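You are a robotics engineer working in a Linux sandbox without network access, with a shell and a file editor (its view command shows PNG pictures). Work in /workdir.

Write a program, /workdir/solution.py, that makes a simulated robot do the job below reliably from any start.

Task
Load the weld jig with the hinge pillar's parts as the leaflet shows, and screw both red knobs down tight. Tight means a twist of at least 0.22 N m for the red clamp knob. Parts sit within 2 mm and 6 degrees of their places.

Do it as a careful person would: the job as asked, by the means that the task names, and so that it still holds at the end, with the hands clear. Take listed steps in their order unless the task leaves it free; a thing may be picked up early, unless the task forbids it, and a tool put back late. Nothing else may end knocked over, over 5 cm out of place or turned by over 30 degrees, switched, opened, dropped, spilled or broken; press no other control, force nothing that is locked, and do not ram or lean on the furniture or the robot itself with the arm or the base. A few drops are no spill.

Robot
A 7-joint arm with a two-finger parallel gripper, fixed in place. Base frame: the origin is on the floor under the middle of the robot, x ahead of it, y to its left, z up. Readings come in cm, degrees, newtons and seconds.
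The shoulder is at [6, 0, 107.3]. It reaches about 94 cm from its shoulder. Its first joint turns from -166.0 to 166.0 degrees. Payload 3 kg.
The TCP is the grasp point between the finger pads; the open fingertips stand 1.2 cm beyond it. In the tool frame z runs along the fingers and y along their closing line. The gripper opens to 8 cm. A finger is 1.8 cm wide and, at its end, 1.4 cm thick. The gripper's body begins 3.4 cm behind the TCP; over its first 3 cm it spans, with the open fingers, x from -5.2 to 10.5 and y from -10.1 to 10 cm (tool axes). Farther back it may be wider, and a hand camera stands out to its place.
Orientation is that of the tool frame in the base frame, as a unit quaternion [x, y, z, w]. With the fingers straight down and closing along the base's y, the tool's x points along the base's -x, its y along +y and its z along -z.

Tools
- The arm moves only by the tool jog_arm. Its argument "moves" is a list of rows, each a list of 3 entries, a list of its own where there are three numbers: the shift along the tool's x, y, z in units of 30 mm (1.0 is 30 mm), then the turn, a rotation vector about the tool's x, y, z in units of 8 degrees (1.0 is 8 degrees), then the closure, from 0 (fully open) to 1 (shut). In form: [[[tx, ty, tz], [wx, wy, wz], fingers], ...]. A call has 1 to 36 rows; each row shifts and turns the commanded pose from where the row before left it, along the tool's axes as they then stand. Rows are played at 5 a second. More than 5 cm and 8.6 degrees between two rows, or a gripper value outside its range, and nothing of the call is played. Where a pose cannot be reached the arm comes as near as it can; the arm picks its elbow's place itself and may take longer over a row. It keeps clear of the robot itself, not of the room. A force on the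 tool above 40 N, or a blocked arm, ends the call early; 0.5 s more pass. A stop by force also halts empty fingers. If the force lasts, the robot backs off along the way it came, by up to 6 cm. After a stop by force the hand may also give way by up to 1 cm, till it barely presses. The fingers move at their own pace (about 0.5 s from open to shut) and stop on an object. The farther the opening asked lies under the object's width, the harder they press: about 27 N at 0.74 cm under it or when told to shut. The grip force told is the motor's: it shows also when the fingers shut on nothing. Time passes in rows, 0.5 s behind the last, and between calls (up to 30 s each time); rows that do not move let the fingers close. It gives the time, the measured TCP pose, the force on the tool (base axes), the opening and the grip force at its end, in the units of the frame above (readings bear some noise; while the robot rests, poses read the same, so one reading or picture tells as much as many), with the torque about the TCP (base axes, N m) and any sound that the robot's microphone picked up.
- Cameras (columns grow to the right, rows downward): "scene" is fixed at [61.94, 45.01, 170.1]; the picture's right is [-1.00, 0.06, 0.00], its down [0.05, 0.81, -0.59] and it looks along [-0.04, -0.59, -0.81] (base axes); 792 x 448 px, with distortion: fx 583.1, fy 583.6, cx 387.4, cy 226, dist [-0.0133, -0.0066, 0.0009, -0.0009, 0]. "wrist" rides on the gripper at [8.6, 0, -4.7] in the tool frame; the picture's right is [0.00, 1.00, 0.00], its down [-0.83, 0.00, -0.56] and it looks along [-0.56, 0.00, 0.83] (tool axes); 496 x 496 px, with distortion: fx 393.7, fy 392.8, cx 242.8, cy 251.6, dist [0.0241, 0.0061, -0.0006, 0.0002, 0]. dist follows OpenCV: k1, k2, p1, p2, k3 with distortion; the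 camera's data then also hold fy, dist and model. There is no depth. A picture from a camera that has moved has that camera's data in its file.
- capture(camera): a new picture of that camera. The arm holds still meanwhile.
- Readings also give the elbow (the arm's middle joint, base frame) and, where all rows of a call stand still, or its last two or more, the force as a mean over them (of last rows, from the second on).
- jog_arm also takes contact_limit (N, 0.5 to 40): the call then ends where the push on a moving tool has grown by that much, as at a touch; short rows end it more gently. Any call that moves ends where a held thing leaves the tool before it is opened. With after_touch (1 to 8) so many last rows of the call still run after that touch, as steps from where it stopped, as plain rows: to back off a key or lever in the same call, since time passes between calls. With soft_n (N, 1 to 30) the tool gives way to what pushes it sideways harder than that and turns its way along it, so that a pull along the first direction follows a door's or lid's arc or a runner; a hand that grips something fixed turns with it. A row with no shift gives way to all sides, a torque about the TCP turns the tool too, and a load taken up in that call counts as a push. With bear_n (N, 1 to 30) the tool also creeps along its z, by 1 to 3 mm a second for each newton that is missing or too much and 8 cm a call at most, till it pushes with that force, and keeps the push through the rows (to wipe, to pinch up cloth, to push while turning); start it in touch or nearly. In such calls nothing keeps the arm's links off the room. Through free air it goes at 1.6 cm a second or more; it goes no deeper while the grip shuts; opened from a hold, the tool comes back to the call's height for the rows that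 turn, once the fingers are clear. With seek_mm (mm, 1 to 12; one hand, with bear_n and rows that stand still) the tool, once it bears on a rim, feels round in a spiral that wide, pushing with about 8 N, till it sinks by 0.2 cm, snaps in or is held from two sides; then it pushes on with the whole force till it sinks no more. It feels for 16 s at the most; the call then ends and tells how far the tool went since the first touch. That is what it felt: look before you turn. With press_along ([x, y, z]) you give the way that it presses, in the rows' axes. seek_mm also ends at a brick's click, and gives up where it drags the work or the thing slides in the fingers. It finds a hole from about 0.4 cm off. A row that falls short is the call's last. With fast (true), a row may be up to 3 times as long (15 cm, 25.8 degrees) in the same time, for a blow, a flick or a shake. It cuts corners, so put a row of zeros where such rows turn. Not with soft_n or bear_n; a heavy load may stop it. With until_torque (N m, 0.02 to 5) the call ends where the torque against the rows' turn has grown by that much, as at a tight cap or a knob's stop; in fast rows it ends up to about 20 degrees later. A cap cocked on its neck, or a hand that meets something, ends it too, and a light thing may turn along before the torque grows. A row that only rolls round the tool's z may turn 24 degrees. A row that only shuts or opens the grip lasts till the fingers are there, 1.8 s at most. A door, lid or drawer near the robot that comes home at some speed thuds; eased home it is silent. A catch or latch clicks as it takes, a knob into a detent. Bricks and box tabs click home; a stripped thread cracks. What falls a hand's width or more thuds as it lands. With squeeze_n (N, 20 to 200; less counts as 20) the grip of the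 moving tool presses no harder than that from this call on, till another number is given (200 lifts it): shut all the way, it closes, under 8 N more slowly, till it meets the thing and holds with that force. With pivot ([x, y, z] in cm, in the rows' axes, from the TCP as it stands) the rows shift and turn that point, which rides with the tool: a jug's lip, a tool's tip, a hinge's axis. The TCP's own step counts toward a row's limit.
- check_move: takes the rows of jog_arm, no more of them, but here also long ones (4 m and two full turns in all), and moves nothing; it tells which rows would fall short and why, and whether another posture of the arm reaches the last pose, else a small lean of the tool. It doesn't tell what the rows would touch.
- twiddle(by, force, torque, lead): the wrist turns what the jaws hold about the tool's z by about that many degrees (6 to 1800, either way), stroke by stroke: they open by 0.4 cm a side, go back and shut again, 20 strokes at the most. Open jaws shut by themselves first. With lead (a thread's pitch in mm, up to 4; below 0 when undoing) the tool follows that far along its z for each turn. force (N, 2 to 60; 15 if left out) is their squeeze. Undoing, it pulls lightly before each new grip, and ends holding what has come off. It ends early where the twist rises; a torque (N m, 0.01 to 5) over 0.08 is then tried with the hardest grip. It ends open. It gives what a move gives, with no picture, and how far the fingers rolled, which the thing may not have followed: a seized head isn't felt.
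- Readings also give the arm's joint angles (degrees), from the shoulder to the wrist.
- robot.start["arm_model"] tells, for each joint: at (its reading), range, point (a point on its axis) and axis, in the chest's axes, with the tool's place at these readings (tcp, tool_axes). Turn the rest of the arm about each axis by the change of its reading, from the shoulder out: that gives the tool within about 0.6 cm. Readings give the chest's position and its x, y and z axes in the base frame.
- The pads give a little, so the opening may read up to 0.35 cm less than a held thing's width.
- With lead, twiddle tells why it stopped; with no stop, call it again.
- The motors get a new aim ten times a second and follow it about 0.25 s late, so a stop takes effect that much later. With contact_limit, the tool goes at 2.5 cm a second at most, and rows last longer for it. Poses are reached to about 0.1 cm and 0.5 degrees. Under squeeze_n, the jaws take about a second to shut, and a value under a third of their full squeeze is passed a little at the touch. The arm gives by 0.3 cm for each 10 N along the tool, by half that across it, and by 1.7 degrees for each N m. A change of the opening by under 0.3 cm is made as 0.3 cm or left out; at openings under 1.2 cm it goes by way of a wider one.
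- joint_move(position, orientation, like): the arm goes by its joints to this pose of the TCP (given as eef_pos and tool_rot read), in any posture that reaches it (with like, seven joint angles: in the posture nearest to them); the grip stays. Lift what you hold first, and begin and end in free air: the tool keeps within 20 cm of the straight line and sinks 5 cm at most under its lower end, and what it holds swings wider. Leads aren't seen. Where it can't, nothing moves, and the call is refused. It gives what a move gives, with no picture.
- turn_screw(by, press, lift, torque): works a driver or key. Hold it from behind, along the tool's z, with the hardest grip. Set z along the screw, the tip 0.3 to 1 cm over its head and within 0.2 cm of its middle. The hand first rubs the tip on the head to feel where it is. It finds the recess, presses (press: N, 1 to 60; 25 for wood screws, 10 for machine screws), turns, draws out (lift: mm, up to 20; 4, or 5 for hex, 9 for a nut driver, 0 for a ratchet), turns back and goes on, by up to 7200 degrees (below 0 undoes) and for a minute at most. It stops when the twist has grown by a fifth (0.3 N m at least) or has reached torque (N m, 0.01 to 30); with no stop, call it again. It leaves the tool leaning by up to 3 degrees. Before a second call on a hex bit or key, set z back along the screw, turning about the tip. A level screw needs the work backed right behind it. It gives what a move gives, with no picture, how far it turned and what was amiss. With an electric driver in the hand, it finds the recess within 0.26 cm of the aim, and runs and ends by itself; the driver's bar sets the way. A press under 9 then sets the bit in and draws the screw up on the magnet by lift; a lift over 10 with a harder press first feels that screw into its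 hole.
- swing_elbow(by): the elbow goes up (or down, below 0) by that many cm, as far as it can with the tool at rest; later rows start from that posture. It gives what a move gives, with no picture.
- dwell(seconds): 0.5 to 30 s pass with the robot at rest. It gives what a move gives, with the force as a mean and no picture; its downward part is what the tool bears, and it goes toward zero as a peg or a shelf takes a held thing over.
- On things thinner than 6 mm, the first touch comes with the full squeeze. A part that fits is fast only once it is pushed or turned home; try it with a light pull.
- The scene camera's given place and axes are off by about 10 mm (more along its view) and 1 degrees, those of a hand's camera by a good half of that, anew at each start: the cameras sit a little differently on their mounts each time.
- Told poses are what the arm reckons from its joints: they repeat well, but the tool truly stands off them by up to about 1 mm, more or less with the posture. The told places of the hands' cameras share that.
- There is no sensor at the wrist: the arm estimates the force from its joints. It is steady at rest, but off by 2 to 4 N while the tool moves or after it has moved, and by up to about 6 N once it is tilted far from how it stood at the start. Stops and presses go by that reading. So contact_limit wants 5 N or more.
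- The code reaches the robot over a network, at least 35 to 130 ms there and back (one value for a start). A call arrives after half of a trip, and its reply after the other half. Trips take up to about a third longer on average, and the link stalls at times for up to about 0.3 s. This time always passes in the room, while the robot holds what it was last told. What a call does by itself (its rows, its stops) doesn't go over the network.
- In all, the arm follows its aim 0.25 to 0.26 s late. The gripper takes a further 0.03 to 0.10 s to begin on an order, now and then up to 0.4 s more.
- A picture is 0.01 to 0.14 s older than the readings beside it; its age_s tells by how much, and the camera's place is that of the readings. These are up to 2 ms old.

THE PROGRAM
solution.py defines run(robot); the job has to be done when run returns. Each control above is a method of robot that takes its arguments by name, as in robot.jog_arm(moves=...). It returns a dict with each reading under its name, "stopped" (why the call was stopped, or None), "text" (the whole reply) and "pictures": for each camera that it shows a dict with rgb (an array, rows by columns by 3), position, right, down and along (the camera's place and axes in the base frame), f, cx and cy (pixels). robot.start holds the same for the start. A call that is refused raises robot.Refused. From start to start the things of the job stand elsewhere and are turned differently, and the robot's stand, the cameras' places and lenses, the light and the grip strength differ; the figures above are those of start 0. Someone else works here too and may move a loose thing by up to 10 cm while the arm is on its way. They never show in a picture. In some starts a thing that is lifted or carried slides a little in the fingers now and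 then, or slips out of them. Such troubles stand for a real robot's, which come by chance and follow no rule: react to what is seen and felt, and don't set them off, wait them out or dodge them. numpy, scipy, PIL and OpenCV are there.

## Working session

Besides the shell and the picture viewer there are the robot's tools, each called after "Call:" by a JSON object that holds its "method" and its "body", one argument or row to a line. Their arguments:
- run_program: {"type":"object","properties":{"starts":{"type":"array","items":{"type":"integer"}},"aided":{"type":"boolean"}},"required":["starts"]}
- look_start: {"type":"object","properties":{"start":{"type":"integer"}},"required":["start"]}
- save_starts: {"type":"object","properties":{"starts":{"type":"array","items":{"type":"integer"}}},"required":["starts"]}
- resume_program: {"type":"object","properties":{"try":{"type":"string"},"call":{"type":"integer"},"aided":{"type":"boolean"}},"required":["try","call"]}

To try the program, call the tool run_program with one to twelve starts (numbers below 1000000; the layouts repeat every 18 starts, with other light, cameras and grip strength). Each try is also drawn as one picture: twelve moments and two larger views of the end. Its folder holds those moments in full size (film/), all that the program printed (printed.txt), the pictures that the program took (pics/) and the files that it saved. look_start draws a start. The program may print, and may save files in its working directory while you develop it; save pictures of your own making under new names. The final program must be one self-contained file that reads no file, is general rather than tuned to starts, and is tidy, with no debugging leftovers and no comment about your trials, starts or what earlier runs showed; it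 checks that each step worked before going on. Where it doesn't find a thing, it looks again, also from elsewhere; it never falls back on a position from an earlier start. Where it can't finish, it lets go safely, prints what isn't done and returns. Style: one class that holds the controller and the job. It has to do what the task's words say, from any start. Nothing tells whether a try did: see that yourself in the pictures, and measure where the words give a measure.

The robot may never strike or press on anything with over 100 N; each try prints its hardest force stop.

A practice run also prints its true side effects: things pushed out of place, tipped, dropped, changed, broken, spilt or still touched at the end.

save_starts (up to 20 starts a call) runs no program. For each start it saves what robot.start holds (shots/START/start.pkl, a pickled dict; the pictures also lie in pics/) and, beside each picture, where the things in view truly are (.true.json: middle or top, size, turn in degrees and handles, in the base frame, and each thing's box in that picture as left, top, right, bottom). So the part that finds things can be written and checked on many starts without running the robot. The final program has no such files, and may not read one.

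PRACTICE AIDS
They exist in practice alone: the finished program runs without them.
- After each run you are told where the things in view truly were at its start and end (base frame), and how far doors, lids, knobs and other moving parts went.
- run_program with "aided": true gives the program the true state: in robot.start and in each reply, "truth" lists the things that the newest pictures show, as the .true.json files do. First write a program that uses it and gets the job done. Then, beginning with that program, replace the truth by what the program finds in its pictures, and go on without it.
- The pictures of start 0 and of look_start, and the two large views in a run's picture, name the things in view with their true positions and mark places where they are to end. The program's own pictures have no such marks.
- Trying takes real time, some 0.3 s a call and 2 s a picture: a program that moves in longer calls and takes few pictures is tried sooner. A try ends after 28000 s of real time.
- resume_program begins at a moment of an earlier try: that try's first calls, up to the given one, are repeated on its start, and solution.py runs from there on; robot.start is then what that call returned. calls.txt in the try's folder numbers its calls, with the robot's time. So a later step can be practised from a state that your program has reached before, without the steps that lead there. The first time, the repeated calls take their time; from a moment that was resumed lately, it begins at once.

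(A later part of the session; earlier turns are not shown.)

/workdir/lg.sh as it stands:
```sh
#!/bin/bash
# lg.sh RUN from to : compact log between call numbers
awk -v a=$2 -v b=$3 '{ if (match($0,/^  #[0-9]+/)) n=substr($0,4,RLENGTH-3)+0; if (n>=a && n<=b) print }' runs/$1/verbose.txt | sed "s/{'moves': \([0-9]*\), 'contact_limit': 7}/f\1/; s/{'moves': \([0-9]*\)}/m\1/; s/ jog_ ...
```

```bash
cd /workdir; ls -la runs/017_start12; cat runs/017_start12/printed.txt | tail -20; tail -5 runs/017_start12/verbose.txt | cut -c1-250; tail -3 runs/017_start12/calls.txt | cut -c1-200; for s in 1 2; do echo == $s; grep -E "DROP|recognise|STOP|pick .* False|insert False|inspect .* False|stage|forget|lower False|load " runs/017_start$s/verbose.txt | cut -c1-190; done
```

```text
total 1796
drwxr-xr-x  4 agent agent    4096 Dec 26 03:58 .
drwxr-xr-x 34 agent agent    4096 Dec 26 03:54 ..
-rw-r--r--  1 agent agent    2645 Jan  1  1970 calls.txt
drwxr-xr-x  2 agent agent    4096 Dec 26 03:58 film
-rw-r--r--  1 agent agent 1413919 Jan  1  1970 film.png
-rw-r--r--  1 agent agent  283781 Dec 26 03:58 log.pkl
drwxr-xr-x  2 agent agent    4096 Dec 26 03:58 pics
-rw-r--r--  1 agent agent       0 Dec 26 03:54 printed.txt
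-rw-r--r--  1 agent agent   89890 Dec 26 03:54 solution.py
-rw-r--r--  1 agent agent   23145 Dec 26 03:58 verbose.txt
  #138 look ['look_at', 'examine']
  recognise nut #138 0.13 J [-11.7   2.8   3.6] tilt 106 side -5 truth-est [ 0.09 -0.07 -0.03] yaw 61.1 tilt 107 [3.8s]
  #139 jog_arm {'moves': 9} t262.6 p[17.5, 61.88, 103.66] F[-0.5, -0.9, 2.0] gap 7.96 0.1 q[92, 31, -12, 78, -5, 93, -29]  
  travel True #139  [0.0s]
  #140 look ['look_at', 'free_spot']
138 255.9 s capture
139 262.6 s jog_arm
140 262.6 s capture
== 1
  load channel True #48 [2.0s]
  forget hinge plate #58 at [ 71.9 -11.   73.9] [0.0s]
  pick hinge plate False #58 [0.3s]
  recognise hinge plate #65 0.42 J [44.1 -9.8  1.2] tilt 0 side -37 truth-est [0.13 0.09 0.07] yaw -0.2 tilt 0 [11.1s]
  recognise hinge plate #71 0.62 J [44.1 -9.8  1. ] tilt 1 side -45 truth-est [0.09 0.06 0.19] yaw -0.1 tilt 0 [11.9s]
  DROP hinge plate #82 row 8/25 J [31.5 -6.   4. ] holding False
  insert False #82 [0.1s]
  forget hinge plate #85 at [62.2  6.3 77.8] [0.0s]
  recognise hinge plate #92 0.34 J [36.7 -6.7  1.3] tilt 2 side 66 truth-est [0.08 0.06 0.07] yaw -0.1 tilt 2 [7.8s]
  DROP hinge plate #123 row 2/47 J [40.9 -2.4  3. ] holding False
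  insert False #123 [0.2s]
  forget hinge plate #126 at [71.4  2.2 76.9] [0.0s]
  recognise hinge plate #133 0.38 J [43.2 -1.4  1.2] tilt 0 side -178 truth-est [0.19 0.16 0.05] yaw -0.5 tilt 0 [6.0s]
  load hinge plate True #154 [46.3s]
  lower False #171 nut [0.2s]
  DROP nut #213 row 4/14 J [ -5.2 -10.1   5.2] holding False
  insert False #213 [0.1s]
  forget nut #216 at [33.3 29.4 79.1] [0.0s]
  recognise nut #223 0.50 J [ -3.5 -12.9   0.7] tilt 3 side 142 truth-est [0.03 0.05 0.01] yaw 85.9 tilt 0 [2.4s]
  DROP nut #254 row 23/27 J [10.6 -2.5  6.7] holding False
  insert False #254 [0.1s]
  forget nut #257 at [49.8 23.5 80.5] [0.0s]
  recognise nut #264 0.39 J [10.7 -4.9  5.8] tilt 2 side 144 truth-est [0.   0.11 0.08] yaw 65.6 tilt 0 [4.5s]
  #277 look ['measure_hold', 'stage']
  stage nut #283 [5.1s]
  load nut True #304 [23.9s]
  DROP bulkhead #316 row 37/41 J [-1.6 -0.   9.3] holding False
  insert False #316 [0.2s]
  forget bulkhead #319 at [43.  33.9 83.2] [0.0s]
  recognise bulkhead #326 0.21 J [-3.8 -0.1  5. ] tilt 89 side -24 truth-est [0.11 0.02 0.12] yaw 0.2 tilt 88 [7.8s]
  recognise bulkhead #332 0.19 J [-3.7 -0.1  5. ] tilt 25 side 91 truth-est [0.09 0.01 0.12] yaw 86.2 tilt 88 [8.6s]
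  #345 look ['measure_hold', 'stage']
  stage bulkhead #351 [2.9s]
  forget bulkhead #354 at [13.7 48.4 73.9] [0.0s]
  pick bulkhead False #354 [0.3s]
  recognise bulkhead #361 0.31 J [-32.3 -10.5   1.4] tilt 3 side 172 truth-est [-0.02  0.09 -0.01] yaw -0.2 tilt 90 [7.3s]
  lower False #376 bulkhead [0.3s]
  lower False #382 bulkhead [0.2s]
  lower False #388 bulkhead [0.3s]
  lower False #394 bulkhead [0.3s]
  lower False #400 bulkhead [0.2s]
  lower False #406 bulkhead [0.3s]
  insert False #407 [3.4s]
  forget bulkhead #413 at [13.7 48.3 73.6] [0.0s]
  recognise bulkhead #420 0.32 J [-32.4 -10.4   1.3] tilt 3 side 168 truth-est [0.04 0.01 0.09] yaw -0.1 tilt 90 [7.1s]
  lower False #435 bulkhead [0.3s]
  lower False #441 bulkhead [0.3s]
  lower False #447 bulkhead [0.3s]
  lower False #453 bulkhead [0.2s]
  lower False #459 bulkhead [0.3s]
  lower False #465 bulkhead [0.3s]
  insert False #466 [3.4s]
  forget bulkhead #472 at [13.7 48.3 73.6] [0.0s]
  recognise bulkhead #479 0.31 J [-32.3 -10.4   1.4] tilt 3 side 167 truth-est [-0.02  0.    0.04] yaw -0.1 tilt 90 [6.5s]
  STOP #489 stopped in row 15: the held thing left the tool; the commanded pose is now the measured one
  insert False #489 [0.1s]
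  forget bulkhead #492 at [26.3 33.2 76.8] [0.0s]
  recognise bulkhead #499 0.28 J [-16.2 -11.9   1.4] tilt 3 side 174 truth-est [0.04 0.09 0.03] yaw 2.3 tilt 90 [7.6s]
  lower False #514 bulkhead [0.3s]
  lower False #520 bulkhead [0.3s]
  lower False #526 bulkhead [0.3s]
  lower False #532 bulkhead [0.3s]
  lower False #538 bulkhead [0.2s]
  lower False #544 bulkhead [0.3s]
  insert False #545 [3.7s]
  forget bulkhead #551 at [24.1 35.8 73.8] [0.0s]
  recognise bulkhead #558 0.31 J [-16.  -12.1   1.4] tilt 3 side 179 truth-est [0.03 0.09 0.01] yaw -0.4 tilt 90 [4.1s]
  lower False #573 bulkhead [0.3s]
  lower False #579 bulkhead [0.3s]
  lower False #585 bulkhead [0.3s]
  STOP #586 stopped in row 5: the held thing left the tool; the commanded pose is now the measured one
  insert False #586 [2.0s]
  forget bulkhead #589 at [45.4 31.7 79.6] [0.0s]
  recognise bulkhead #596 0.42 J [ 4.  -0.1  3.6] tilt 0 side -6 truth-est [0.06 0.08 0.2 ] yaw -0.2 tilt 0 [7.3s]
  #609 look ['measure_hold', 'stage']
  stage bulkhead #615 [2.5s]
  load bulkhead True #656 [92.9s]
  forget tube #658 at [36.2 19.4 73.9] [0.0s]
  stage tube #658 [6.0s]
  recognise tube #665 -0.09 J [  3.1 -15.    2. ] tilt 20 side -3 truth-est [ 0.59 -0.55  0.23] yaw 45.9 tilt 0 [2.4s]
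  recognise tube #674 0.04 J [5.9 2.6 2.2] tilt 80 side -2 truth-est [-2.25 16.99 -0.01] yaw 57.4 tilt 0 [3.6s]
  recognise tube #697 0.04 J [-13.9   1.5   2.1] tilt 83 side 0 truth-est [12.56  3.8   0.17] yaw -26.8 tilt 0 [2.9s]
  recognise tube #712 0.06 J [-4.4  1.8  1.2] tilt 70 side -0 truth-est [ 5.61 10.34  1.05] yaw -27.2 tilt 0 [3.1s]
  recognise tube #718 0.02 J [-7.4 -1.9  1.6] tilt 78 side -4 truth-est [10.35 10.85  0.63] yaw -35.7 tilt 0 [3.0s]
  recognise tube #725 0.09 J [5.6 2.6 2.2] tilt 84 side 0 truth-est [-2.06 16.76  0.07] yaw 64.6 tilt 0 [2.7s]
  recognise tube #731 -0.02 J [ 5.9 -2.6  2.3] tilt 88 side 0 truth-est [-10.13  -7.29  -0.11] yaw 46.2 tilt 0 [2.6s]
  load tube True #771 [43.2s]
  DROP closing plate #782 row 17/21 J [ 0.8 -0.  10.4] holding False
  insert False #782 [0.1s]
  forget closing plate #785 at [44.7 32.2 84.2] [0.0s]
  recognise closing plate #792 0.03 J [4.  1.9 5.4] tilt 148 side 61 truth-est [-2.04 -0.44  2.82] yaw 1.0 tilt 13 [12.7s]
  recognise closing plate #801 -0.02 J [2.6 1.3 5.5] tilt 61 side 83 truth-est [-0.63 -0.99  2.76] yaw 0.1 tilt 13 [10.1s]
  recognise closing plate #808 -0.02 J [3.2 0.9 7.5] tilt 146 side 65 truth-est [-0.77 -0.3   0.73] yaw 0.5 tilt 13 [8.6s]
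  recognise closing plate #815 -0.07 J [-7.2  1.3  4.2] tilt 20 side 119 truth-est [ 6.38 -7.95  3.99] yaw -4.0 tilt 13 [12.4s]
  recognise closing plate #828 0.24 J [2.9 0.1 8. ] tilt 13 side -1 truth-est [0.02 0.09 0.18] yaw 0.1 tilt 13 [7.5s]
  recognise closing plate #834 0.20 J [3.  0.1 8. ] tilt 13 side -0 truth-est [-0.01  0.1   0.23] yaw 0.1 tilt 13 [8.0s]
  #848 look ['measure_hold', 'stage']
  stage closing plate #854 [1.8s]
  STOP #869 stopped in row 4: the force on the tool passed its limit at 40 N (the readings are from after the stop); the commanded pose is now the measured one
  lower False #869 closing plate [0.0s]
  insert False #869 [0.6s]
  forget closing plate #872 at [44.2 32.9 79.3] [0.0s]
  recognise closing plate #879 -0.01 J [0.1 2.  3.8] tilt 152 side 88 truth-est [-1.44 -1.24  2.76] yaw 0.0 tilt 0 [9.7s]
  recognise closing plate #888 -0.00 J [-3.1  0.7 10.1] tilt 110 side 90 truth-est [ 1.79 -2.58 -3.57] yaw -0.0 tilt 0 [9.6s]
  recognise closing plate #895 -0.00 J [ 4.5  1.2 12.2] tilt 71 side 89 truth-est [-4.01  2.42 -5.65] yaw -0.0 tilt 0 [12.7s]
load closing plate False #919 [108.9s]
== 2
  DROP channel #39 row 16/24 J [-5.1  1.  10.5] holding False
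  insert False #39 [0.1s]
  forget channel #42 at [30.8 54.9 84.5] [0.0s]
  recognise channel #50 -0.01 J [-12.3   3.4   9. ] tilt 28 side 150 truth-est [-0.3   1.07 -2.04] yaw 0.9 tilt 23 [11.6s]
  recognise channel #60 -0.03 J [-11.8   4.1   3.7] tilt 6 side 159 truth-est [-1.11  0.84  3.29] yaw -3.0 tilt 23 [11.7s]
  recognise channel #68 0.11 J [ 0.4 24.7  3.7] tilt 56 side -90 truth-est [-24.3   -5.05   3.31] yaw -22.8 tilt 23 [9.9s]
  recognise channel #75 -0.01 J [ 1.  23.8  6.5] tilt 32 side 78 truth-est [-24.11  -3.92   0.45] yaw -20.1 tilt 23 [10.3s]
  recognise channel #82 -0.06 J [-8.   1.6 11. ] tilt 27 side 149 truth-est [-2.08  5.3  -4.03] yaw 0.5 tilt 23 [10.6s]
  recognise channel #89 0.28 J [-13.1   3.9   7. ] tilt 23 side 0 truth-est [-0.13  0.09 -0.05] yaw 0.6 tilt 23 [10.5s]
  recognise channel #95 0.28 J [-13.1   3.9   7. ] tilt 23 side 1 truth-est [-0.14  0.09  0.  ] yaw 0.5 tilt 23 [9.4s]
  load channel True #115 [82.2s]
  load hinge plate True #156 [4.1s]
  insert False #167 [0.3s]
  DROP nut #169 row 11/14 J [-19.8   3.2   3.6] holding False
  forget nut #172 at [21.9 66.8 77.6] [0.0s]
  recognise nut #179 0.58 J [-18.8   3.    0.6] tilt 1 side -143 truth-est [-0.1  -0.03 -0.07] yaw 24.1 tilt 0 [3.5s]
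  load nut True #259 [13.8s]
  #272 look ['measure_hold', 'stage']
  stage bulkhead #278 [4.1s]
  DROP bulkhead #310 row 42/44 J [1.5 0.2 6.2] holding False
  insert False #310 [0.2s]
  forget bulkhead #313 at [34.9 49.6 80.2] [0.0s]
  recognise bulkhead #321 0.37 J [ 3.7 -0.   4.1] tilt 63 side 0 truth-est [-0.12  0.04 -0.1 ] yaw 0.5 tilt 63 [12.3s]
  forget bulkhead #323 at [35.3 48.8 77.6] [0.0s]
  stage bulkhead #323 [2.8s]
  recognise bulkhead #330 0.31 J [3.6 0.  4.1] tilt 62 side 1 truth-est [-0.14 -0.   -0.09] yaw 1.2 tilt 63 [10.6s]
  forget bulkhead #332 at [35.3 48.8 77.6] [0.0s]
  stage bulkhead #332 [2.5s]
  recognise bulkhead #339 0.31 J [3.6 0.  4. ] tilt 62 side 1 truth-est [-0.13 -0.01 -0.06] yaw 1.4 tilt 63 [10.7s]
  forget bulkhead #341 at [35.3 48.8 77.6] [0.0s]
  stage bulkhead #341 [2.7s]
  recognise bulkhead #348 0.32 J [3.6 0.  4.1] tilt 62 side 1 truth-est [-0.13 -0.   -0.08] yaw 1.1 tilt 63 [11.9s]
  forget bulkhead #350 at [35.3 48.8 77.6] [0.0s]
  stage bulkhead #350 [2.4s]
  recognise bulkhead #357 0.32 J [3.6 0.  4. ] tilt 62 side 0 truth-est [-0.14  0.   -0.07] yaw 0.7 tilt 63 [9.5s]
  forget bulkhead #359 at [35.4 48.8 77.6] [0.0s]
  stage bulkhead #359 [2.6s]
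  recognise bulkhead #366 0.31 J [ 3.6 -0.   4.1] tilt 63 side 1 truth-est [-0.13  0.   -0.08] yaw 1.1 tilt 63 [9.9s]
  forget bulkhead #368 at [35.3 48.8 77.6] [0.0s]
  stage bulkhead #368 [2.9s]
  recognise bulkhead #375 0.32 J [ 3.6 -0.   4.1] tilt 25 side -1 truth-est [-0.13  0.   -0.1 ] yaw 0.0 tilt 63 [7.3s]
  forget bulkhead #377 at [36.7 47.5 77. ] [0.0s]
  stage bulkhead #377 [3.4s]
  recognise bulkhead #384 0.33 J [3.6 0.  4. ] tilt 62 side 0 truth-est [-0.14 -0.01 -0.05] yaw 1.0 tilt 63 [7.6s]
  forget bulkhead #386 at [35.3 48.8 77.6] [0.0s]
  stage bulkhead #386 [2.7s]
load bulkhead False #386 [117.1s]
  recognise tube #393 0.04 J [ 4.5 -1.6  3.4] tilt 90 side 0 truth-est [12.6  11.29 -1.35] yaw -88.7 tilt 0 [4.1s]
  recognise tube #402 0.07 J [-5.4  2.6  2.3] tilt 88 side 0 truth-est [16.6   1.2  -0.27] yaw 2.3 tilt 0 [2.3s]
  recognise tube #408 0.03 J [2.4 1.4 2. ] tilt 91 side -3 truth-est [11.92  7.63  0.06] yaw -13.8 tilt 0 [2.3s]
  recognise tube #415 0.03 J [ 4.1 -1.3  2.2] tilt 93 side 0 truth-est [12.66 10.68 -0.14] yaw -84.8 tilt 0 [3.5s]
  recognise tube #422 0.09 J [-5.7  2.7  2.1] tilt 85 side -0 truth-est [16.76  0.94 -0.05] yaw -0.3 tilt 0 [2.2s]
  recognise tube #428 0.03 J [2.2 1.5 1.7] tilt 74 side 3 truth-est [12.02  7.41  0.32] yaw -69.5 tilt 0 [3.1s]
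  recognise tube #437 0.04 J [ 34.9 -13.3   1. ] tilt 102 side 0 truth-est [-0.57 41.07  1.05] yaw -85.1 tilt 0 [3.1s]
  recognise tube #446 0.07 J [16.  22.8  5. ] tilt 89 side -0 truth-est [-12.79   2.15  -2.91] yaw 1.0 tilt 0 [2.6s]
  recognise tube #453 0.02 J [ 8.6 23.   5.6] tilt 63 side 2 truth-est [-7.73 -3.17 -3.56] yaw 17.0 tilt 0 [2.4s]
  recognise tube #470 -0.05 J [35.7  9.2  1.2] tilt 104 side -1 truth-est [-17.05  25.74   0.86] yaw 73.2 tilt 0 [2.6s]
  load tube True #520 [44.3s]
  load closing plate True #540 [2.0s]
  load saddle True #560 [1.7s]
  DROP bridge #591 row 13/28 J [ 1.4 11.5  9.3] holding False
  insert False #591 [0.1s]
  forget bridge #594 at [42.8 57.7 83.3] [0.0s]
  recognise bridge #601 0.43 J [4.3 9.6 1.2] tilt 179 side -120 truth-est [-0.11  0.03  0.05] yaw 0.3 tilt 180 [6.4s]
  forget bridge #603 at [43.5 54.3 76.6] [0.0s]
  stage bridge #603 [0.7s]
  recognise bridge #610 0.44 J [4.3 9.6 1.3] tilt 180 side 45 truth-est [-0.1   0.04 -0.01] yaw 0.2 tilt 180 [7.7s]
  forget bridge #612 at [43.5 54.3 76.6] [0.0s]
  stage bridge #612 [0.8s]
  recognise bridge #619 0.45 J [4.3 9.6 1.2] tilt 180 side 129 truth-est [-0.11  0.03  0.04] yaw 0.1 tilt 180 [5.0s]
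  forget bridge #621 at [43.5 54.3 76.6] [0.0s]
  stage bridge #621 [0.9s]
  recognise bridge #628 0.45 J [4.3 9.6 1.2] tilt 180 side -46 truth-est [-0.09  0.02  0.03] yaw 0.1 tilt 180 [7.2s]
  forget bridge #630 at [43.5 54.3 76.6] [0.0s]
  stage bridge #630 [0.8s]
  recognise bridge #637 0.44 J [4.3 9.6 1.2] tilt 180 side 135 truth-est [-0.1   0.02  0.06] yaw 0.1 tilt 180 [8.2s]
  forget bridge #639 at [43.5 54.3 76.5] [0.0s]
  stage bridge #639 [0.8s]
  recognise bridge #646 0.44 J [4.3 9.6 1.3] tilt 180 side 176 truth-est [-0.09  0.03 -0.01] yaw 0.2 tilt 180 [6.5s]
  forget bridge #648 at [43.5 54.3 76.6] [0.0s]
  stage bridge #648 [0.7s]
  recognise bridge #655 0.44 J [4.3 9.6 1.2] tilt 180 side -65 truth-est [-0.09  0.01  0.06] yaw 0.1 tilt 180 [8.1s]
  forget bridge #657 at [43.5 54.3 76.5] [0.0s]
  stage bridge #657 [0.7s]
  recognise bridge #664 0.46 J [4.3 9.6 1.2] tilt 180 side 153 truth-est [-0.09  0.03  0.02] yaw 0.1 tilt 180 [7.6s]
  forget bridge #666 at [43.5 54.3 76.6] [0.0s]
  stage bridge #666 [0.8s]
load bridge False #666 [73.7s]
  recognise knob #673 0.00  [0.1s]
  recognise knob #682 0.00  [0.1s]
  recognise knob #689 0.00  [0.1s]
  recognise knob #719 0.00  [0.1s]
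  DROP knob #758 row 44/44 J [-5.9  0.1 10. ] holding True
  load knob True #777 [11.7s]
```

```bash
cd /workdir && cat > ev.sh <<'E'
#!/bin/bash
# ev.sh RUN... : events
for r in "$@"; do echo "== $r"; grep -E "DROP|recognise|STOP|pick .* False|insert False|inspect .* False|  stage|forget|lower False|load .*False|NONE|nudge|tighten False|start_thread False|Trace|Error" runs/$r/verbose.txt | sed 's/ \[[0-9.]*s\]$//; s/truth-est/te/; s/recognise/rec/; s/stopped in row/row/; s/; the commanded.*//; s/  */ /g' | cut -c1-150 | awk '{k=$1" "$2; if (k==p && $1=="lower") next; p=k; print}'; done
E
chmod +x ev.sh; ./ev.sh 017_start4 017_start6 017_start11
```

```text
== 017_start4
 forget hinge plate #49 at [ 44.5 -27.3 74. ]
 pick hinge plate False #49
 rec hinge plate #56 0.37 J [ 44.5 -10.2 1. ] tilt 1 side -91 te [ 0.05 -0.09 0.06] yaw 0.3 tilt 0
 DROP nut #128 row 2/11 J [-19.3 -1.9 6.1] holding False
 insert False #128
 forget nut #131 at [52.6 36.4 80.2]
 rec nut #138 0.45 J [-21.9 -2. 0.7] tilt 1 side 139 te [ 0.03 -0.09 -0.07] yaw 51.8 tilt 0
 DROP tube #251 row 6/14 J [-7.6 -3.7 8.8] holding False
 insert False #251
 forget tube #254 at [50.8 24.7 82.8]
 rec tube #261 0.19 J [ -8.7 -10.7 0.7] tilt 85 side -1 te [ 0.07 -0.06 0.17] yaw 74.7 tilt 90
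 rec tube #267 0.06 J [ -8.7 -10.6 0.9] tilt 91 side -3 te [ 0.01 -0.04 0.05] yaw -12.3 tilt 90
 rec tube #276 0.10 J [ -9.2 -10.6 1.3] tilt 86 side 1 te [ 0.02 -0.54 -0.36] yaw -74.5 tilt 90
 rec tube #282 0.06 J [ -9.1 -10.6 1.4] tilt 93 side -1 te [ 0. -0.52 -0.46] yaw -63.0 tilt 90
 rec tube #290 0.05 J [-10.9 19. 2.6] tilt 66 side 1 te [-6.9 9.36 -0.54] yaw -70.6 tilt 0
 rec tube #297 0.03 J [-8.7 19.2 3.2] tilt 102 side 0 te [-7.05 11.56 -1.07] yaw -74.6 tilt 0
 rec tube #304 0.10 J [-5.9 2.7 2.3] tilt 88 side -2 te [-13.26 2.76 -1.38] yaw -49.7 tilt 90
 rec tube #310 0.03 J [-4.7 -1.6 1.4] tilt 76 side -6 te [-9.01 3.95 -0.46] yaw 67.7 tilt 90
 rec tube #317 0.10 J [-5.3 2.7 2.3] tilt 91 side 0 te [-13.27 3.33 -1.37] yaw 0.9 tilt 90
 rec tube #323 0.03 J [-4.5 -1.6 1.3] tilt 79 side 0 te [-9.04 4.12 -0.44] yaw -89.0 tilt 90
 rec tube #343 0.01 J [-7.7 18.7 4. ] tilt 75 side 1 te [-6.57 12.56 -1.88] yaw -70.8 tilt 0
 rec tube #352 0.03 J [21.4 16.4 4.5] tilt 67 side 0 te [-27.03 29.98 -3.56] yaw 1.1 tilt 90
 rec tube #369 0.08 J [5.7 2.7 2.3] tilt 89 side 2 te [-13.27 14.29 -1.37] yaw 66.1 tilt 90
 rec tube #375 0.01 J [ 5.3 -2.9 1.5] tilt 69 side -2 te [-7.74 13.95 -0.62] yaw 2.1 tilt 90
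 rec tube #404 0.08 J [ -9.1 -10.7 1.4] tilt 86 side 0 te [ 0.09 -0.53 -0.47] yaw -87.2 tilt 90
 rec tube #410 0.06 J [ -8.6 -10.6 1. ] tilt 88 side 3 te [ 0.04 -0.02 -0.08] yaw -33.1 tilt 90
 rec tube #417 -0.07 J [-37.5 -19.9 1.9] tilt 76 side -1 te [ 9.29 -28.84 -0.96] yaw 0.8 tilt 90
 rec tube #424 0.03 J [-10.2 19.4 3.7] tilt 60 side -1 te [-19.39 -4.46 0.72] yaw -56.2 tilt 0
 rec tube #442 -0.01 J [-9.8 19.2 4. ] tilt 64 side -0 te [-19.18 -4.07 0.44] yaw -56.1 tilt 0
 rec tube #451 0.01 J [22.8 16.1 6.6] tilt 63 side -4 te [-16.06 28.51 -2.15] yaw -71.6 tilt 0
 rec tube #468 0.08 J [-5.4 2.7 2.3] tilt 90 side -0 te [-2.66 0.31 2.1 ] yaw -55.7 tilt 0
 rec tube #474 0.04 J [-4.1 1.6 1.6] tilt 75 side -0 te [-1.61 1.57 2.79] yaw 34.0 tilt 0
 rec tube #481 0.07 J [-5.6 2.6 2.4] tilt 89 side -0 te [-2.62 0.1 2.04] yaw -56.0 tilt 0
 rec tube #487 -0.01 J [-6.7 0.3 2.2] tilt 21 side 1 te [-0.31 -0.97 2.25] yaw -11.2 tilt 0
 rec tube #494 0.04 J [5.6 2.8 2.1] tilt 78 side 1 te [-2.75 11.35 2.32] yaw -55.2 tilt 0
load tube False #494
 STOP #502 row 6: the held thing left the tool
 forget closing plate #505 at [ 39.7 -10. 76.6]
 pick closing plate False #505
 rec closing plate #512 0.44 J [ 26.9 -14.8 1.1] tilt 0 side 92 te [-0.01 -0.06 0.17] yaw 0.3 tilt 0
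 DROP closing plate #523 row 32/38 J [ 1.7 -0.8 10.3] holding False
 insert False #523
 forget closing plate #526 at [53.7 15.3 84.3]
 rec closing plate #533 0.04 J [ 3.3 -0.6 5.8] tilt 105 side 79 te [-1.34 -0.16 3.13] yaw -0.9 tilt 30
 rec closing plate #542 -0.07 J [ 3.4 -2. 6.7] tilt 118 side 92 te [ 0.14 -0.07 2.19] yaw 1.7 tilt 30
 rec closing plate #549 -0.08 J [ 1.5 14.6 13. ] tilt 79 side 2 te [-16.5 -2.01 -4.14] yaw 74.9 tilt 30
 rec closing plate #556 -0.09 J [-2.8 -3.8 10.5] tilt 109 side 129 te [ 1.88 -6.26 -1.62] yaw -16.2 tilt 30
 rec closing plate #563 -0.01 J [5.5 3.3 6.7] tilt 53 side 92 te [-5.17 2.04 2.23] yaw -0.6 tilt 30
 rec closing plate #570 -0.10 J [-8.9 -0.9 2.9] tilt 155 side 123 te [ -1.02 -12.41 6.02] yaw -36.7 tilt 30
 rec closing plate #581 -0.06 J [-2.4 15.9 10.3] tilt 64 side 87 te [-17.78 -5.85 -1.41] yaw -13.9 tilt 30
 rec closing plate #592 -0.04 J [ 3.3 -2.3 7.7] tilt 122 side 78 te [ 0.45 -0.15 1.2 ] yaw 1.8 tilt 30
 rec closing plate #608 -0.04 J [-6.9 24.5 13. ] tilt 58 side 109 te [-26.36 -10.35 -4.13] yaw -24.8 tilt 30
 rec closing plate #619 -0.04 J [20.3 16.7 6.8] tilt 64 side 76 te [-18.57 16.82 2.06] yaw -6.2 tilt 30
load closing plate False #623
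== 017_start6
 DROP hinge plate #58 row 10/17 J [11.8 3.2 6.8] holding False
 insert False #58
 forget hinge plate #61 at [57.8 5.1 80.8]
 rec hinge plate #68 0.26 J [17.9 7.3 2. ] tilt 25 side 1 te [-0.12 0.07 0.07] yaw 0.1 tilt 25
 rec hinge plate #74 0.42 J [17.8 7.3 2.1] tilt 24 side 0 te [-0.09 0.04 0.04] yaw 0.1 tilt 25
 stage hinge plate #93
 DROP nut #166 row 10/16 J [-10.6 -1.7 7.1] holding False
 insert False #166
 forget nut #169 at [52.9 27.5 81.1]
 rec nut #176 0.19 J [-10.4 -8.2 1.7] tilt 2 side 19 te [-0.06 0.16 -1.15] yaw -69.2 tilt 180
 rec nut #182 0.15 J [-10.5 -8.2 1.7] tilt 1 side -129 te [-0.09 0.15 -1.13] yaw -72.5 tilt 180
 forget nut #194 at [46.4 27.4 75.1]
 pick nut False #194
 stage nut #194
 rec nut #201 0.20 J [-10.4 -8.2 1.7] tilt 1 side -112 te [-0.08 0.16 -1.14] yaw -47.2 tilt 180
 rec nut #207 0.15 J [-10.4 -8.2 1.7] tilt 2 side -83 te [-0.1 0.16 -1.15] yaw -58.4 tilt 180
 forget nut #219 at [46.4 27.4 75.1]
 pick nut False #219
 stage nut #219
 rec nut #226 0.21 J [-10.4 -8.2 1.8] tilt 2 side -130 te [-0.06 0.17 -1.22] yaw -63.5 tilt 180
 rec nut #232 0.13 J [-10.5 -8.2 1.8] tilt 2 side -124 te [-0.08 0.15 -1.2 ] yaw -83.0 tilt 180
 forget nut #244 at [46.3 27.4 75.2]
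 pick nut False #244
 stage nut #244
 rec nut #251 0.21 J [-10.4 -8.2 1.7] tilt 2 side -113 te [-0.09 0.17 -1.15] yaw -64.2 tilt 180
 rec nut #257 0.17 J [-10.5 -8.2 1.7] tilt 1 side -110 te [-0.09 0.12 -1.08] yaw -88.3 tilt 180
 forget nut #269 at [46.4 27.4 75.1]
 pick nut False #269
 stage nut #269
 rec nut #276 0.21 J [-10.4 -8.2 1.7] tilt 1 side -118 te [-0.1 0.16 -1.13] yaw -68.6 tilt 180
 rec nut #282 0.15 J [-10.4 -8.2 1.7] tilt 1 side -94 te [-0.09 0.16 -1.15] yaw 89.3 tilt 180
 forget nut #294 at [46.4 27.4 75.1]
 pick nut False #294
 stage nut #294
 rec nut #301 0.19 J [-10.4 -8.2 1.8] tilt 2 side -84 te [-0.07 0.17 -1.21] yaw -28.8 tilt 180
 rec nut #307 0.14 J [-10.5 -8.2 1.8] tilt 1 side -139 te [-0.08 0.13 -1.16] yaw 72.3 tilt 180
 forget nut #319 at [46.4 27.4 75.1]
 pick nut False #319
 stage nut #319
 rec nut #326 0.20 J [-10.4 -8.2 1.8] tilt 2 side -128 te [-0.08 0.16 -1.16] yaw -77.8 tilt 180
 rec nut #332 0.15 J [-10.4 -8.2 1.7] tilt 2 side -83 te [-0.1 0.17 -1.12] yaw -59.1 tilt 180
 forget nut #344 at [46.5 27.3 75.1]
 pick nut False #344
 stage nut #344
 rec nut #351 0.18 J [-10.4 -8.2 1.7] tilt 1 side -132 te [-0.1 0.17 -1.15] yaw -89.3 tilt 180
 rec nut #357 0.14 J [-10.5 -8.2 1.8] tilt 1 side -125 te [-0.09 0.15 -1.17] yaw 86.8 tilt 180
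 forget nut #369 at [46.3 27.3 75.1]
 pick nut False #369
 stage nut #369
load nut False #369
 rec bulkhead #376 -0.05 J [-16.3 -14.1 1.7] tilt 60 side -180 te [-0.41 2.09 -0.41] yaw 0.3 tilt 0
 rec bulkhead #385 0.10 J [-11. 2. 1.8] tilt 17 side -18 te [-16.49 7.41 -0.52] yaw -87.2 tilt 0
 rec bulkhead #391 0.00 
 rec bulkhead #398 -0.13 J [ 6.7 -1.4 11.6] tilt 61 side 172 te [-13.07 25.12 -10.27] yaw 85.6 tilt 0
 rec bulkhead #429 0.10 J [8.7 2.9 1.5] tilt 115 side 0 te [-17.35 27.13 -0.22] yaw -84.0 tilt 0
 rec bulkhead #435 0.00 J [10.9 -2.6 2.7] tilt 75 side -0 te [-11.86 29.32 -1.4 ] yaw -83.0 tilt 0
 DROP bulkhead #466 row 17/24 J [ 1.5 -3.1 9.9] holding False
 insert False #466
 forget bulkhead #469 at [51.5 15.3 83.9]
 rec bulkhead #476 0.10 J [ 2.8 -7.5 3.7] tilt 90 side -64 te [-0.05 0.14 -0.1 ] yaw 0.1 tilt 90
 rec bulkhead #482 0.13 J [ 2.8 -7.4 3.6] tilt 90 side -64 te [-0.08 0.14 -0.05] yaw 0.3 tilt 90
 forget bulkhead #501 at [49.6 48.5 77.5]
 stage bulkhead #501
 rec bulkhead #508 0.24 J [-31.1 -3.8 3.3] tilt 90 side -90 te [-0.14 0.12 0.08] yaw -0.3 tilt 90
 rec bulkhead #514 0.24 J [-31.1 -3.8 3.4] tilt 90 side -90 te [-0.13 0.14 -0. ] yaw -0.3 tilt 90
 forget bulkhead #534 at [ 67. -10.3 75.7]
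 stage bulkhead #534
 rec bulkhead #541 0.36 J [27.5 11.9 1.2] tilt 1 side -92 te [-0.14 0.18 0.07] yaw 0.3 tilt 0
 DROP bridge #653 row 18/23 J [ 5.3 0.8 10.3] holding False
 insert False #653
 forget bridge #656 at [55.4 11.6 84.3]
 rec bridge #663 0.22 J [3.4 5.9 4.6] tilt 47 side 90 te [-0.11 0.15 -0.08] yaw 0.8 tilt 47
 rec bridge #669 0.33 J [3.4 5.9 4.6] tilt 47 side 90 te [-0.13 0.16 -0.09] yaw 0.5 tilt 47
 stage bridge #688
 DROP knob #740 row 20/28 J [11.4 1.7 9.5] holding False
 insert False #740
 forget knob #743 at [56.3 5.5 83.5]
 rec knob #750 0.00 
 rec knob #759 0.00 
 rec knob #790 0.00 
 rec knob #849 -0.08 J [4.1 0.5 6.6] tilt 28 side 4 te [-39.78 -35.08 -78.87] yaw -85.1 tilt 90
 rec knob #856 -0.14 J [-10. -1.5 2.3] tilt 164 side 6 te [-37.83 -49.21 -74.59] yaw -40.0 tilt 90
 rec knob #863 -0.14 J [6.6 0.1 7.6] tilt 50 side -3 te [-39.4 -32.54 -79.87] yaw -84.9 tilt 90
load knob False #863
== 017_start11
 DROP hinge plate #59 row 26/29 J [10.6 -0. 6.6] holding False
 insert False #59
 forget hinge plate #62 at [48.1 35.9 80.6]
 rec hinge plate #69 0.58 J [11.1 1.1 5.2] tilt 31 side -74 te [ 0.03 -0. 0.03] yaw 0.1 tilt 31
 stage hinge plate #88
 DROP nut #140 row 7/12 J [11.2 -0.4 7.4] holding False
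 insert False #140
 forget nut #143 at [48.3 35.3 81.4]
 rec nut #150 0.09 J [12.1 -1.3 4.4] tilt 2 side 156 te [ 0.02 -0.03 -1.12] yaw -43.7 tilt 180
 rec nut #156 0.09 J [12.2 -1.3 4.4] tilt 1 side -7 te [ 0.03 -0. -1.1 ] yaw -86.7 tilt 180
 forget nut #168 at [48.3 33.9 77.8]
 pick nut False #168
 stage nut #168
 rec nut #175 0.08 J [12.2 -1.4 4.4] tilt 3 side -50 te [ 0.02 0.01 -1.07] yaw 45.5 tilt 180
 rec nut #181 0.08 J [12.2 -1.3 4.4] tilt 1 side 48 te [ 0.01 0. -1.11] yaw -11.6 tilt 180
 plan nut r 54.2 NONE
 forget nut #183 at [48.3 33.9 77.8]
 stage nut #183
 rec nut #190 0.07 J [12.2 -1.3 4.4] tilt 4 side 91 te [ 0.01 0.01 -1.11] yaw -7.8 tilt 180
 rec nut #196 0.08 J [12.2 -1.4 4.4] tilt 3 side 155 te [ 0.02 0.04 -1.09] yaw 34.5 tilt 180
 plan nut r 54.2 NONE
 forget nut #198 at [48.3 33.9 77.8]
 stage nut #198
 rec nut #205 0.02 J [12.2 -1.4 4.3] tilt 9 side 124 te [ 0.03 0.06 -0.98] yaw -18.7 tilt 180
 rec nut #214 -0.11 J [-0.8 7. 1.4] tilt 74 side -1 te [-3.46 6.53 -0.81] yaw 72.2 tilt 0
 rec nut #245 -0.22 J [-8. 3.5 6.6] tilt 77 side 0 te [ 4.15 3.88 -5.98] yaw 72.9 tilt 0
 rec nut #344 -0.19 J [9.1 1.4 5.2] tilt 62 side 7 te [ 1.25 -0.95 -1.88] yaw -47.6 tilt 0
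 rec nut #372 0.00 
 rec nut #385 0.07 J [12.2 -1.4 4.3] tilt 15 side -33 te [ 0.03 0.13 -0.96] yaw 11.9 tilt 180
 rec nut #397 0.01 J [12.2 -1.4 4.4] tilt 8 side 162 te [ 0.02 0.09 -1.11] yaw 36.4 tilt 180
load nut False #397
 pick bulkhead False #401
 pick bulkhead False #405
 pick bulkhead False #409
 pick bulkhead False #416
 pick bulkhead False #420
 pick bulkhead False #424
 pick bulkhead False #428
 pick bulkhead False #432
load bulkhead False #432
 pick tube False #456
 pick tube False #460
 pick tube False #464
 pick tube False #468
 pick tube False #472
 pick tube False #476
 pick tube False #480
 pick tube False #484
load tube False #484
 DROP saddle #515 row 32/40 J [-0. -5.8 9.2] holding False
 insert False #515
 forget saddle #518 at [36.5 39.4 83.2]
 rec saddle #531 0.33 J [-6.1 -9.5 0.9] tilt 179 side 96 te [ 0.06 0.05 -0.14] yaw 0.1 tilt 180
 rec saddle #544 0.45 J [-6.1 -9.5 0.9] tilt 179 side 55 te [ 0.08 0.1 -0.14] yaw 0.0 tilt 180
 plan saddle r 47.3 NONE
 forget saddle #546 at [29.6 41. 75.7]
 stage saddle #546
 rec saddle #560 0.27 J [-6.1 -9.5 0.9] tilt 179 side -170 te [ 0.11 0.09 -0.14] yaw -0.2 tilt 180
 plan saddle r 47.3 NONE
 forget saddle #562 at [29.6 41. 75.7]
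 stage saddle #562
 rec saddle #576 0.28 J [-6.1 -9.5 0.9] tilt 179 side 156 te [ 0.07 0.08 -0.09] yaw -0.3 tilt 180
 plan saddle r 47.3 NONE
 forget saddle #578 at [29.6 41. 75.7]
 stage saddle #578
 rec saddle #592 0.27 J [-6.1 -9.5 0.9] tilt 179 side 166 te [ 0.07 0.08 -0.07] yaw -0.3 tilt 180
 plan saddle r 47.3 NONE
 forget saddle #594 at [29.6 41. 75.7]
 stage saddle #594
 rec saddle #608 0.27 J [-6.1 -9.5 0.9] tilt 179 side 163 te [ 0.08 0.07 -0.06] yaw -0.1 tilt 180
 plan saddle r 47.3 NONE
 forget saddle #610 at [29.6 41. 75.7]
 stage saddle #610
 rec saddle #624 0.27 J [-6.1 -9.5 0.9] tilt 179 side 167 te [ 0.07 0.08 -0.08] yaw -0.2 tilt 180
 plan saddle r 47.3 NONE
 forget saddle #626 at [29.6 41. 75.7]
 stage saddle #626
 rec saddle #640 0.27 J [-6.1 -9.5 0.9] tilt 179 side 152 te [ 0.08 0.08 -0.07] yaw -0.3 tilt 180
 plan saddle r 47.3 NONE
 forget saddle #642 at [29.6 41. 75.7]
 stage saddle #642
 rec saddle #656 0.28 J [-6.1 -9.5 0.9] tilt 179 side -172 te [ 0.09 0.07 -0.11] yaw -0.1 tilt 180
 plan saddle r 47.3 NONE
 forget saddle #658 at [29.6 41. 75.7]
 stage saddle #658
load saddle False #658
 rec bridge #672 -0.02 J [-5.9 -6.3 1.5] tilt 65 side 4 te [18.64 8.83 -0.2 ] yaw 78.3 tilt 0
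 rec bridge #702 0.00 
 rec bridge #716 -0.12 J [9.8 0.3 7.2] tilt 112 side 64 te [ 2.83 15.24 -5.9 ] yaw 69.0 tilt 0
 rec bridge #783 -0.10 J [13.3 0.9 3.2] tilt 77 side 28 te [15.46 4.52 -1.87] yaw -43.5 tilt 0
 DROP bridge #794 row 18/19 J [ 5.8 -0. 8.4] holding False
 insert False #794
 forget bridge #797 at [44.7 39.3 82.4]
 rec bridge #804 0.59 J [5.8 0.1 6.6] tilt 0 side -146 te [ 0.05 -0.01 -0. ] yaw -0.1 tilt 0
 forget bridge #814 at [50.5 52.1 74. ]
 pick bridge False #814
 rec bridge #821 0.39 J [ 8.1 13.6 1.3] tilt 0 side 153 te [ 0.04 0.03 -0.02] yaw -0.0 tilt 0
 rec bridge #827 0.58 J [ 8. 13.7 1.3] tilt 0 side -1 te [ 0.03 -0.02 0.02] yaw -0.1 tilt 0
 DROP knob #858 row 3/14 J [16.5 5.1 6.7] holding False
 insert False #858
 forget knob #861 at [55.9 35.3 80.7]
 rec knob #868 0.44 J [19.2 6.3 1.2] tilt 1 side 40 te [ 0.04 0.03 -0.03] yaw -83.9 tilt 0
```

```bash
cd /workdir && cat base.py | head -80; cat t_stage.py; cat t_rec.py; cat t_zoom.py; ./lg.sh 017_start11 396 406
```

```text
import numpy as np, pickle
from scipy.spatial.transform import Rotation as Rot
def tool(az,pitch=0):
    a=np.radians(az)
    x=-np.array([np.cos(a),np.sin(a),0]);z=np.array([0,0,-1.]);y=np.cross(z,x)
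    return Rot.from_matrix(np.c_[x,y,z])*Rot.from_euler('y',-pitch,degrees=True)
class C:
    def __init__(s,robot,az=0,g=0.0):
        s.r=robot; s.last=robot.start; s.g=g; s.az=az; s.pitch=0; s.log=[]
    def pose(s):
        return np.array(s.last['eef_pos']),Rot.from_quat(s.last['tool_rot'])
    def show(s,tag=''):
        l=s.last;print(tag,'t',l['time_s'],l['eef_pos'],l['tool_rot'],'F',l['force'],'M',l['moment'],'gap',l['finger_gap'],l['finger_force'],l['stopped'],[x for x in l['text'].split('\n') if x.split(':')[0] not in ('time_s','eef_pos','tool_rot','force','moment','finger_gap','finger_force','joint angles','elbow','chest position','chest axes') and not x.startswith('joints allow')])
    def jog(s,rows,tag='',**kw):
        s.last=s.r.jog_arm(moves=rows,**kw);s.show(tag)
    def grip(s,gap,**kw):
        s.g=1-gap/8;s.jog([[[0,0,0],[0,0,0],s.g]]*2,'grip %s'%gap,**kw)
    def go(s,p,az=None,pitch=None,step=4,**kw):
        az=s.az if az is None else az;pitch=s.pitch if pitch is None else pitch
        p0,R0=s.pose(); p=np.array(p,float)
        n=int(max(1,np.ceil(np.linalg.norm(p-p0)/step),np.ceil((abs(az-s.az)+abs(pitch-s.pitch))/7.5)))
        rows=[];Rc=R0
        for i in range(n):
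            t=(i+1)/n;Rn=tool(s.az+(az-s.az)*t,s.pitch+(pitch-s.pitch)*t)
            rows.append([list(Rc.inv().apply((p-p0)/n)/3),list((Rc.inv()*Rn).as_rotvec(degrees=True)/8),s.g]); Rc=Rn
        for i in range(0,len(rows),36):
            s.last=s.r.jog_arm(moves=rows[i:i+36],**kw)
        p1,R1=s.pose(); s.az=az; s.pitch=pitch
        s.show('go %s err %s %s'%(np.round(p,2),np.round(p1-p,2),np.round((R1*Rc.inv()).as_rotvec(degrees=True),2)))
    def snap(s,tag,cam='wrist'):
        pic=s.r.capture(camera=cam)['pictures'][cam]
        s.log.append(dict(tag=tag,pic=pic,last={k:v for k,v in s.last.items() if k!='pictures'}))
        pickle.dump(s.log,open('log.pkl','wb'))
from rv import *
import time
L=load('015_start7');l=[l for l in L if l['tag'][0]=='pick'][0]
for t in l['things']: t['seat']=None
j=job(l);rng=np.random.default_rng(1)
def show(p): return 'NONE' if not p else f"cost {p.cost:.1f} w {p.width} tcp {inv(p.part)[:3,3].round(1)} pick {j.unfold(p.start@p.tool)[3:].round()} put {j.unfold(p.end@inv(p.part))[3:].round()} end tilt {angle_between(UP,p.end[:3,2]):.0f} side {bearing(-p.end[2,:3]):.0f}"
j.things=[t for t in j.things if t.kind in('jig','leaflet')]
for kind,rests in RESTS.items():
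    if sys.argv[1:] and kind not in sys.argv[1:]: continue
    m=MODELS[kind]
    for tilt,side,n in rests:
        for rep in range(2):
            p=spin(rng.uniform(0,360))@tipped(tilt,side);p=frame(j.on_jig(rng.uniform(-25,25),-12,-carry(p,m.hull)[:,2].min()))@p
            th=SimpleNamespace(kind=kind,pose=p,seat=None);j.things.append(th);t=time.time()
            print(kind,tilt,side,show(j.plan_staging(th,j.on_jig(-30,0))),f'{time.time()-t:.1f}s');j.things.pop()
from rv import *
import time
# t_rec.py pos|neg|all RUN[:call,call] ... : re-runs recognise on logged pictures
def cases(run):
    L={l['n']:l for l in load(run)};seen=[]
    for n,l in L.items():
        if 'rec' not in l: continue
        r=l['rec'];known=[carry(t['pose'],MODELS[t['kind']].middle[None])[0] for t in l['things'] if t['kind']==r['kind']]
        T=[t for k in r['ns'] for t in truths(L[k],l['bench']) if t.kind==r['kind'] and all(norm(np.array(t.raw['centre'])-c)>1 for c in known) and np.abs(np.array(t.raw['centre'])-r['centre'])[:2].max()<7.5]
        key=(r['kind'],r['centre'],bool(T))
        if any(k[0]==key[0] and k[2]==key[2] and norm(k[1]-key[1])<(2 if T else 6) for k in seen): continue
        seen.append(key);yield L,n,l,r,(T[0] if T else None)
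if __name__=='__main__':
  ims=[]
  for arg in sys.argv[2:]:
    run,_,ns=arg.partition(':')
    for L,n,l,r,T in cases(run):
        if ns and str(n) not in ns.split(','): continue
        if sys.argv[1]==('neg' if T else 'pos'): continue
        j=job(l);V=[view(j,L[k]) for k in r['ns']];t=time.time()
        for v in V: j.strip(v)
        p,s=j.recognise(V,r['kind'],r['centre']);m=MODELS[r['kind']]
        if p is None: print(run,n,r['kind'],'none');continue
        c=carry(p,m.middle[None])[0];th=SimpleNamespace(kind=r['kind'],pose=p)
        print(run[4:],n,r['kind'],f"ev {s:.2f} sh {j.fit(V,th,p,[.01]*6,reaches=())[1]:.2f} J {carry(inv(j.jig.pose),c[None])[0].round(1)} tilt {angle_between(UP,p[:3,2]):.0f}",f"| err {norm(c-T.raw['centre']):.2f} tilt {T.raw['tilt']}" if T else '| neg',f'{time.time()-t:.0f}s',flush=True)
        q=np.clip(j.project(V[0],(np.array(T.raw['centre']) if T else c)[None])[0],110,386).astype(int)
        ims.append(draw(j,V[0],[th],1.4,.6)[int((q[1]-110)*1.4):,int((q[0]-110)*1.4):][:308,:308].copy());cv2.putText(ims[-1],f'{run[9:]} #{n} {s:.2f}',(3,14),0,.5,(0,255,255),1)
  mont(ims,6,f'tmp/{sys.argv[1]}.png')
from rv import *
# t_zoom.py RUN cols half scale calls...: crops about the last fit of each picture, plain and overlaid
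L={l['n']:l for l in load(sys.argv[1])};ims=[];h=int(sys.argv[3]);sc=float(sys.argv[4])
for n in sys.argv[5:]:
    l=L[int(n)];j=job(l);v=view(j,l);f=l['fits'][-1]
    th=min([t for t in j.things if t.kind==f['kind']],key=lambda t:norm(t.pose[:3,3]-f['pose'][:3,3]));th.pose=f['pose']
    im=draw(j,v,[th],sc,.55);c=j.project(v,MODELS[th.kind].middle[None],th.pose)[0]
    c=np.clip(c,h,496-h);a=((c-h)*sc).astype(int);w=int(2*h*sc)
    im=im[a[1]:a[1]+w,a[0]:a[0]+w].copy();cv2.putText(im,n,(3,14),0,.5,(0,255,255),1);ims.append(im)
mont(ims,int(sys.argv[2]),'tmp/a.png')
 #396 m15 [48.62, 34.68, 88.7] F[0.8, -1.2, -0.8] gap 8.0 0.0 
 travel True #396 
 #397 look ['look_at', 'examine']
 recognise nut #397 0.01 J [12.2 -1.4 4.4] tilt 8 side 162 te [ 0.02 0.09 -1.11] yaw 36.4 tilt 180
load nut False #397
 plan bulkhead r 70.6 cost 1.85 w 0.2 tcp [ 1.4 -2. 2.2] pick [169. -14. 4.] put [171. -11. 11.] tilt 0->0
 #398 m1 [48.62, 34.68, 88.71] F[0.8, -1.1, -0.9] gap 1.52 0.1 
 #399 m20 [42.11, 41.62, 88.15] F[1.5, -0.9, 0.6] gap 1.52 0.1 ['out of reach, approached as far as the arm can: row 6 (row 6: joint 1 at its end (1 is at the shoulder); short by 2.6 cm and 1.0 degrees)']
 #400 m17 [42.11, 41.62, 88.14] F[1.5, -0.9, 0.6] gap 1.52 0.1 ['out of reach, approached as far as the arm can: row 2 (row 2: joint 1 at its end (1 is at the shoulder); short by 1.7 cm and 1.0 degrees)']
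 #401 m17 [42.01, 41.73, 88.14] F[1.6, -1.0, 0.6] gap 1.52 0.1 ['out of reach, approached as far as the arm can: row 2 (row 2: joint 1 at its end (1 is at the shoulder); short by 1.6 cm and 1.0 degrees)']
 travel False #401 
 pick bulkhead False #401
 plan bulkhead r 70.6 cost 1.99 w 0.2 tcp [ 1.4 -2. 2.05] pick [169. -14. 4.] put [171. -11. 11.] tilt 0->0
 #402 m1 [42.02, 41.72, 88.14] F[1.6, -0.9, 0.7] gap 1.52 0.0 
 #403 m17 [42.02, 41.72, 88.14] F[1.5, -0.9, 0.6] gap 1.52 0.1 ['out of reach, approached as far as the arm can: row 2 (row 2: joint 1 at its end (1 is at the shoulder); short by 1.6 cm and 1.0 degrees)']
 #404 m17 [42.02, 41.72, 88.14] F[1.7, -0.9, 0.6] gap 1.52 0.2 ['out of reach, approached as far as the arm can: row 2 (row 2: joint 1 at its end (1 is at the shoulder); short by 1.6 cm and 1.0 degrees)']
 #405 m17 [41.92, 41.72, 88.13] F[2.0, -0.4, 0.5] gap 1.52 0.0 ['out of reach, approached as far as the arm can: row 2 (row 2: joint 1 at its end (1 is at the shoulder); short by 1.6 cm and 1.0 degrees)']
 travel False #405 
 pick bulkhead False #405
 plan bulkhead r 70.6 cost 2.18 w 0.2 tcp [ 1.4 -2. 2.2] pick [169. -14. 4.] put [171. -11. 11.] tilt 0->0
 #406 m1 [41.92, 41.72, 88.12] F[2.0, -0.4, 0.5] gap 1.52 0.0 
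```

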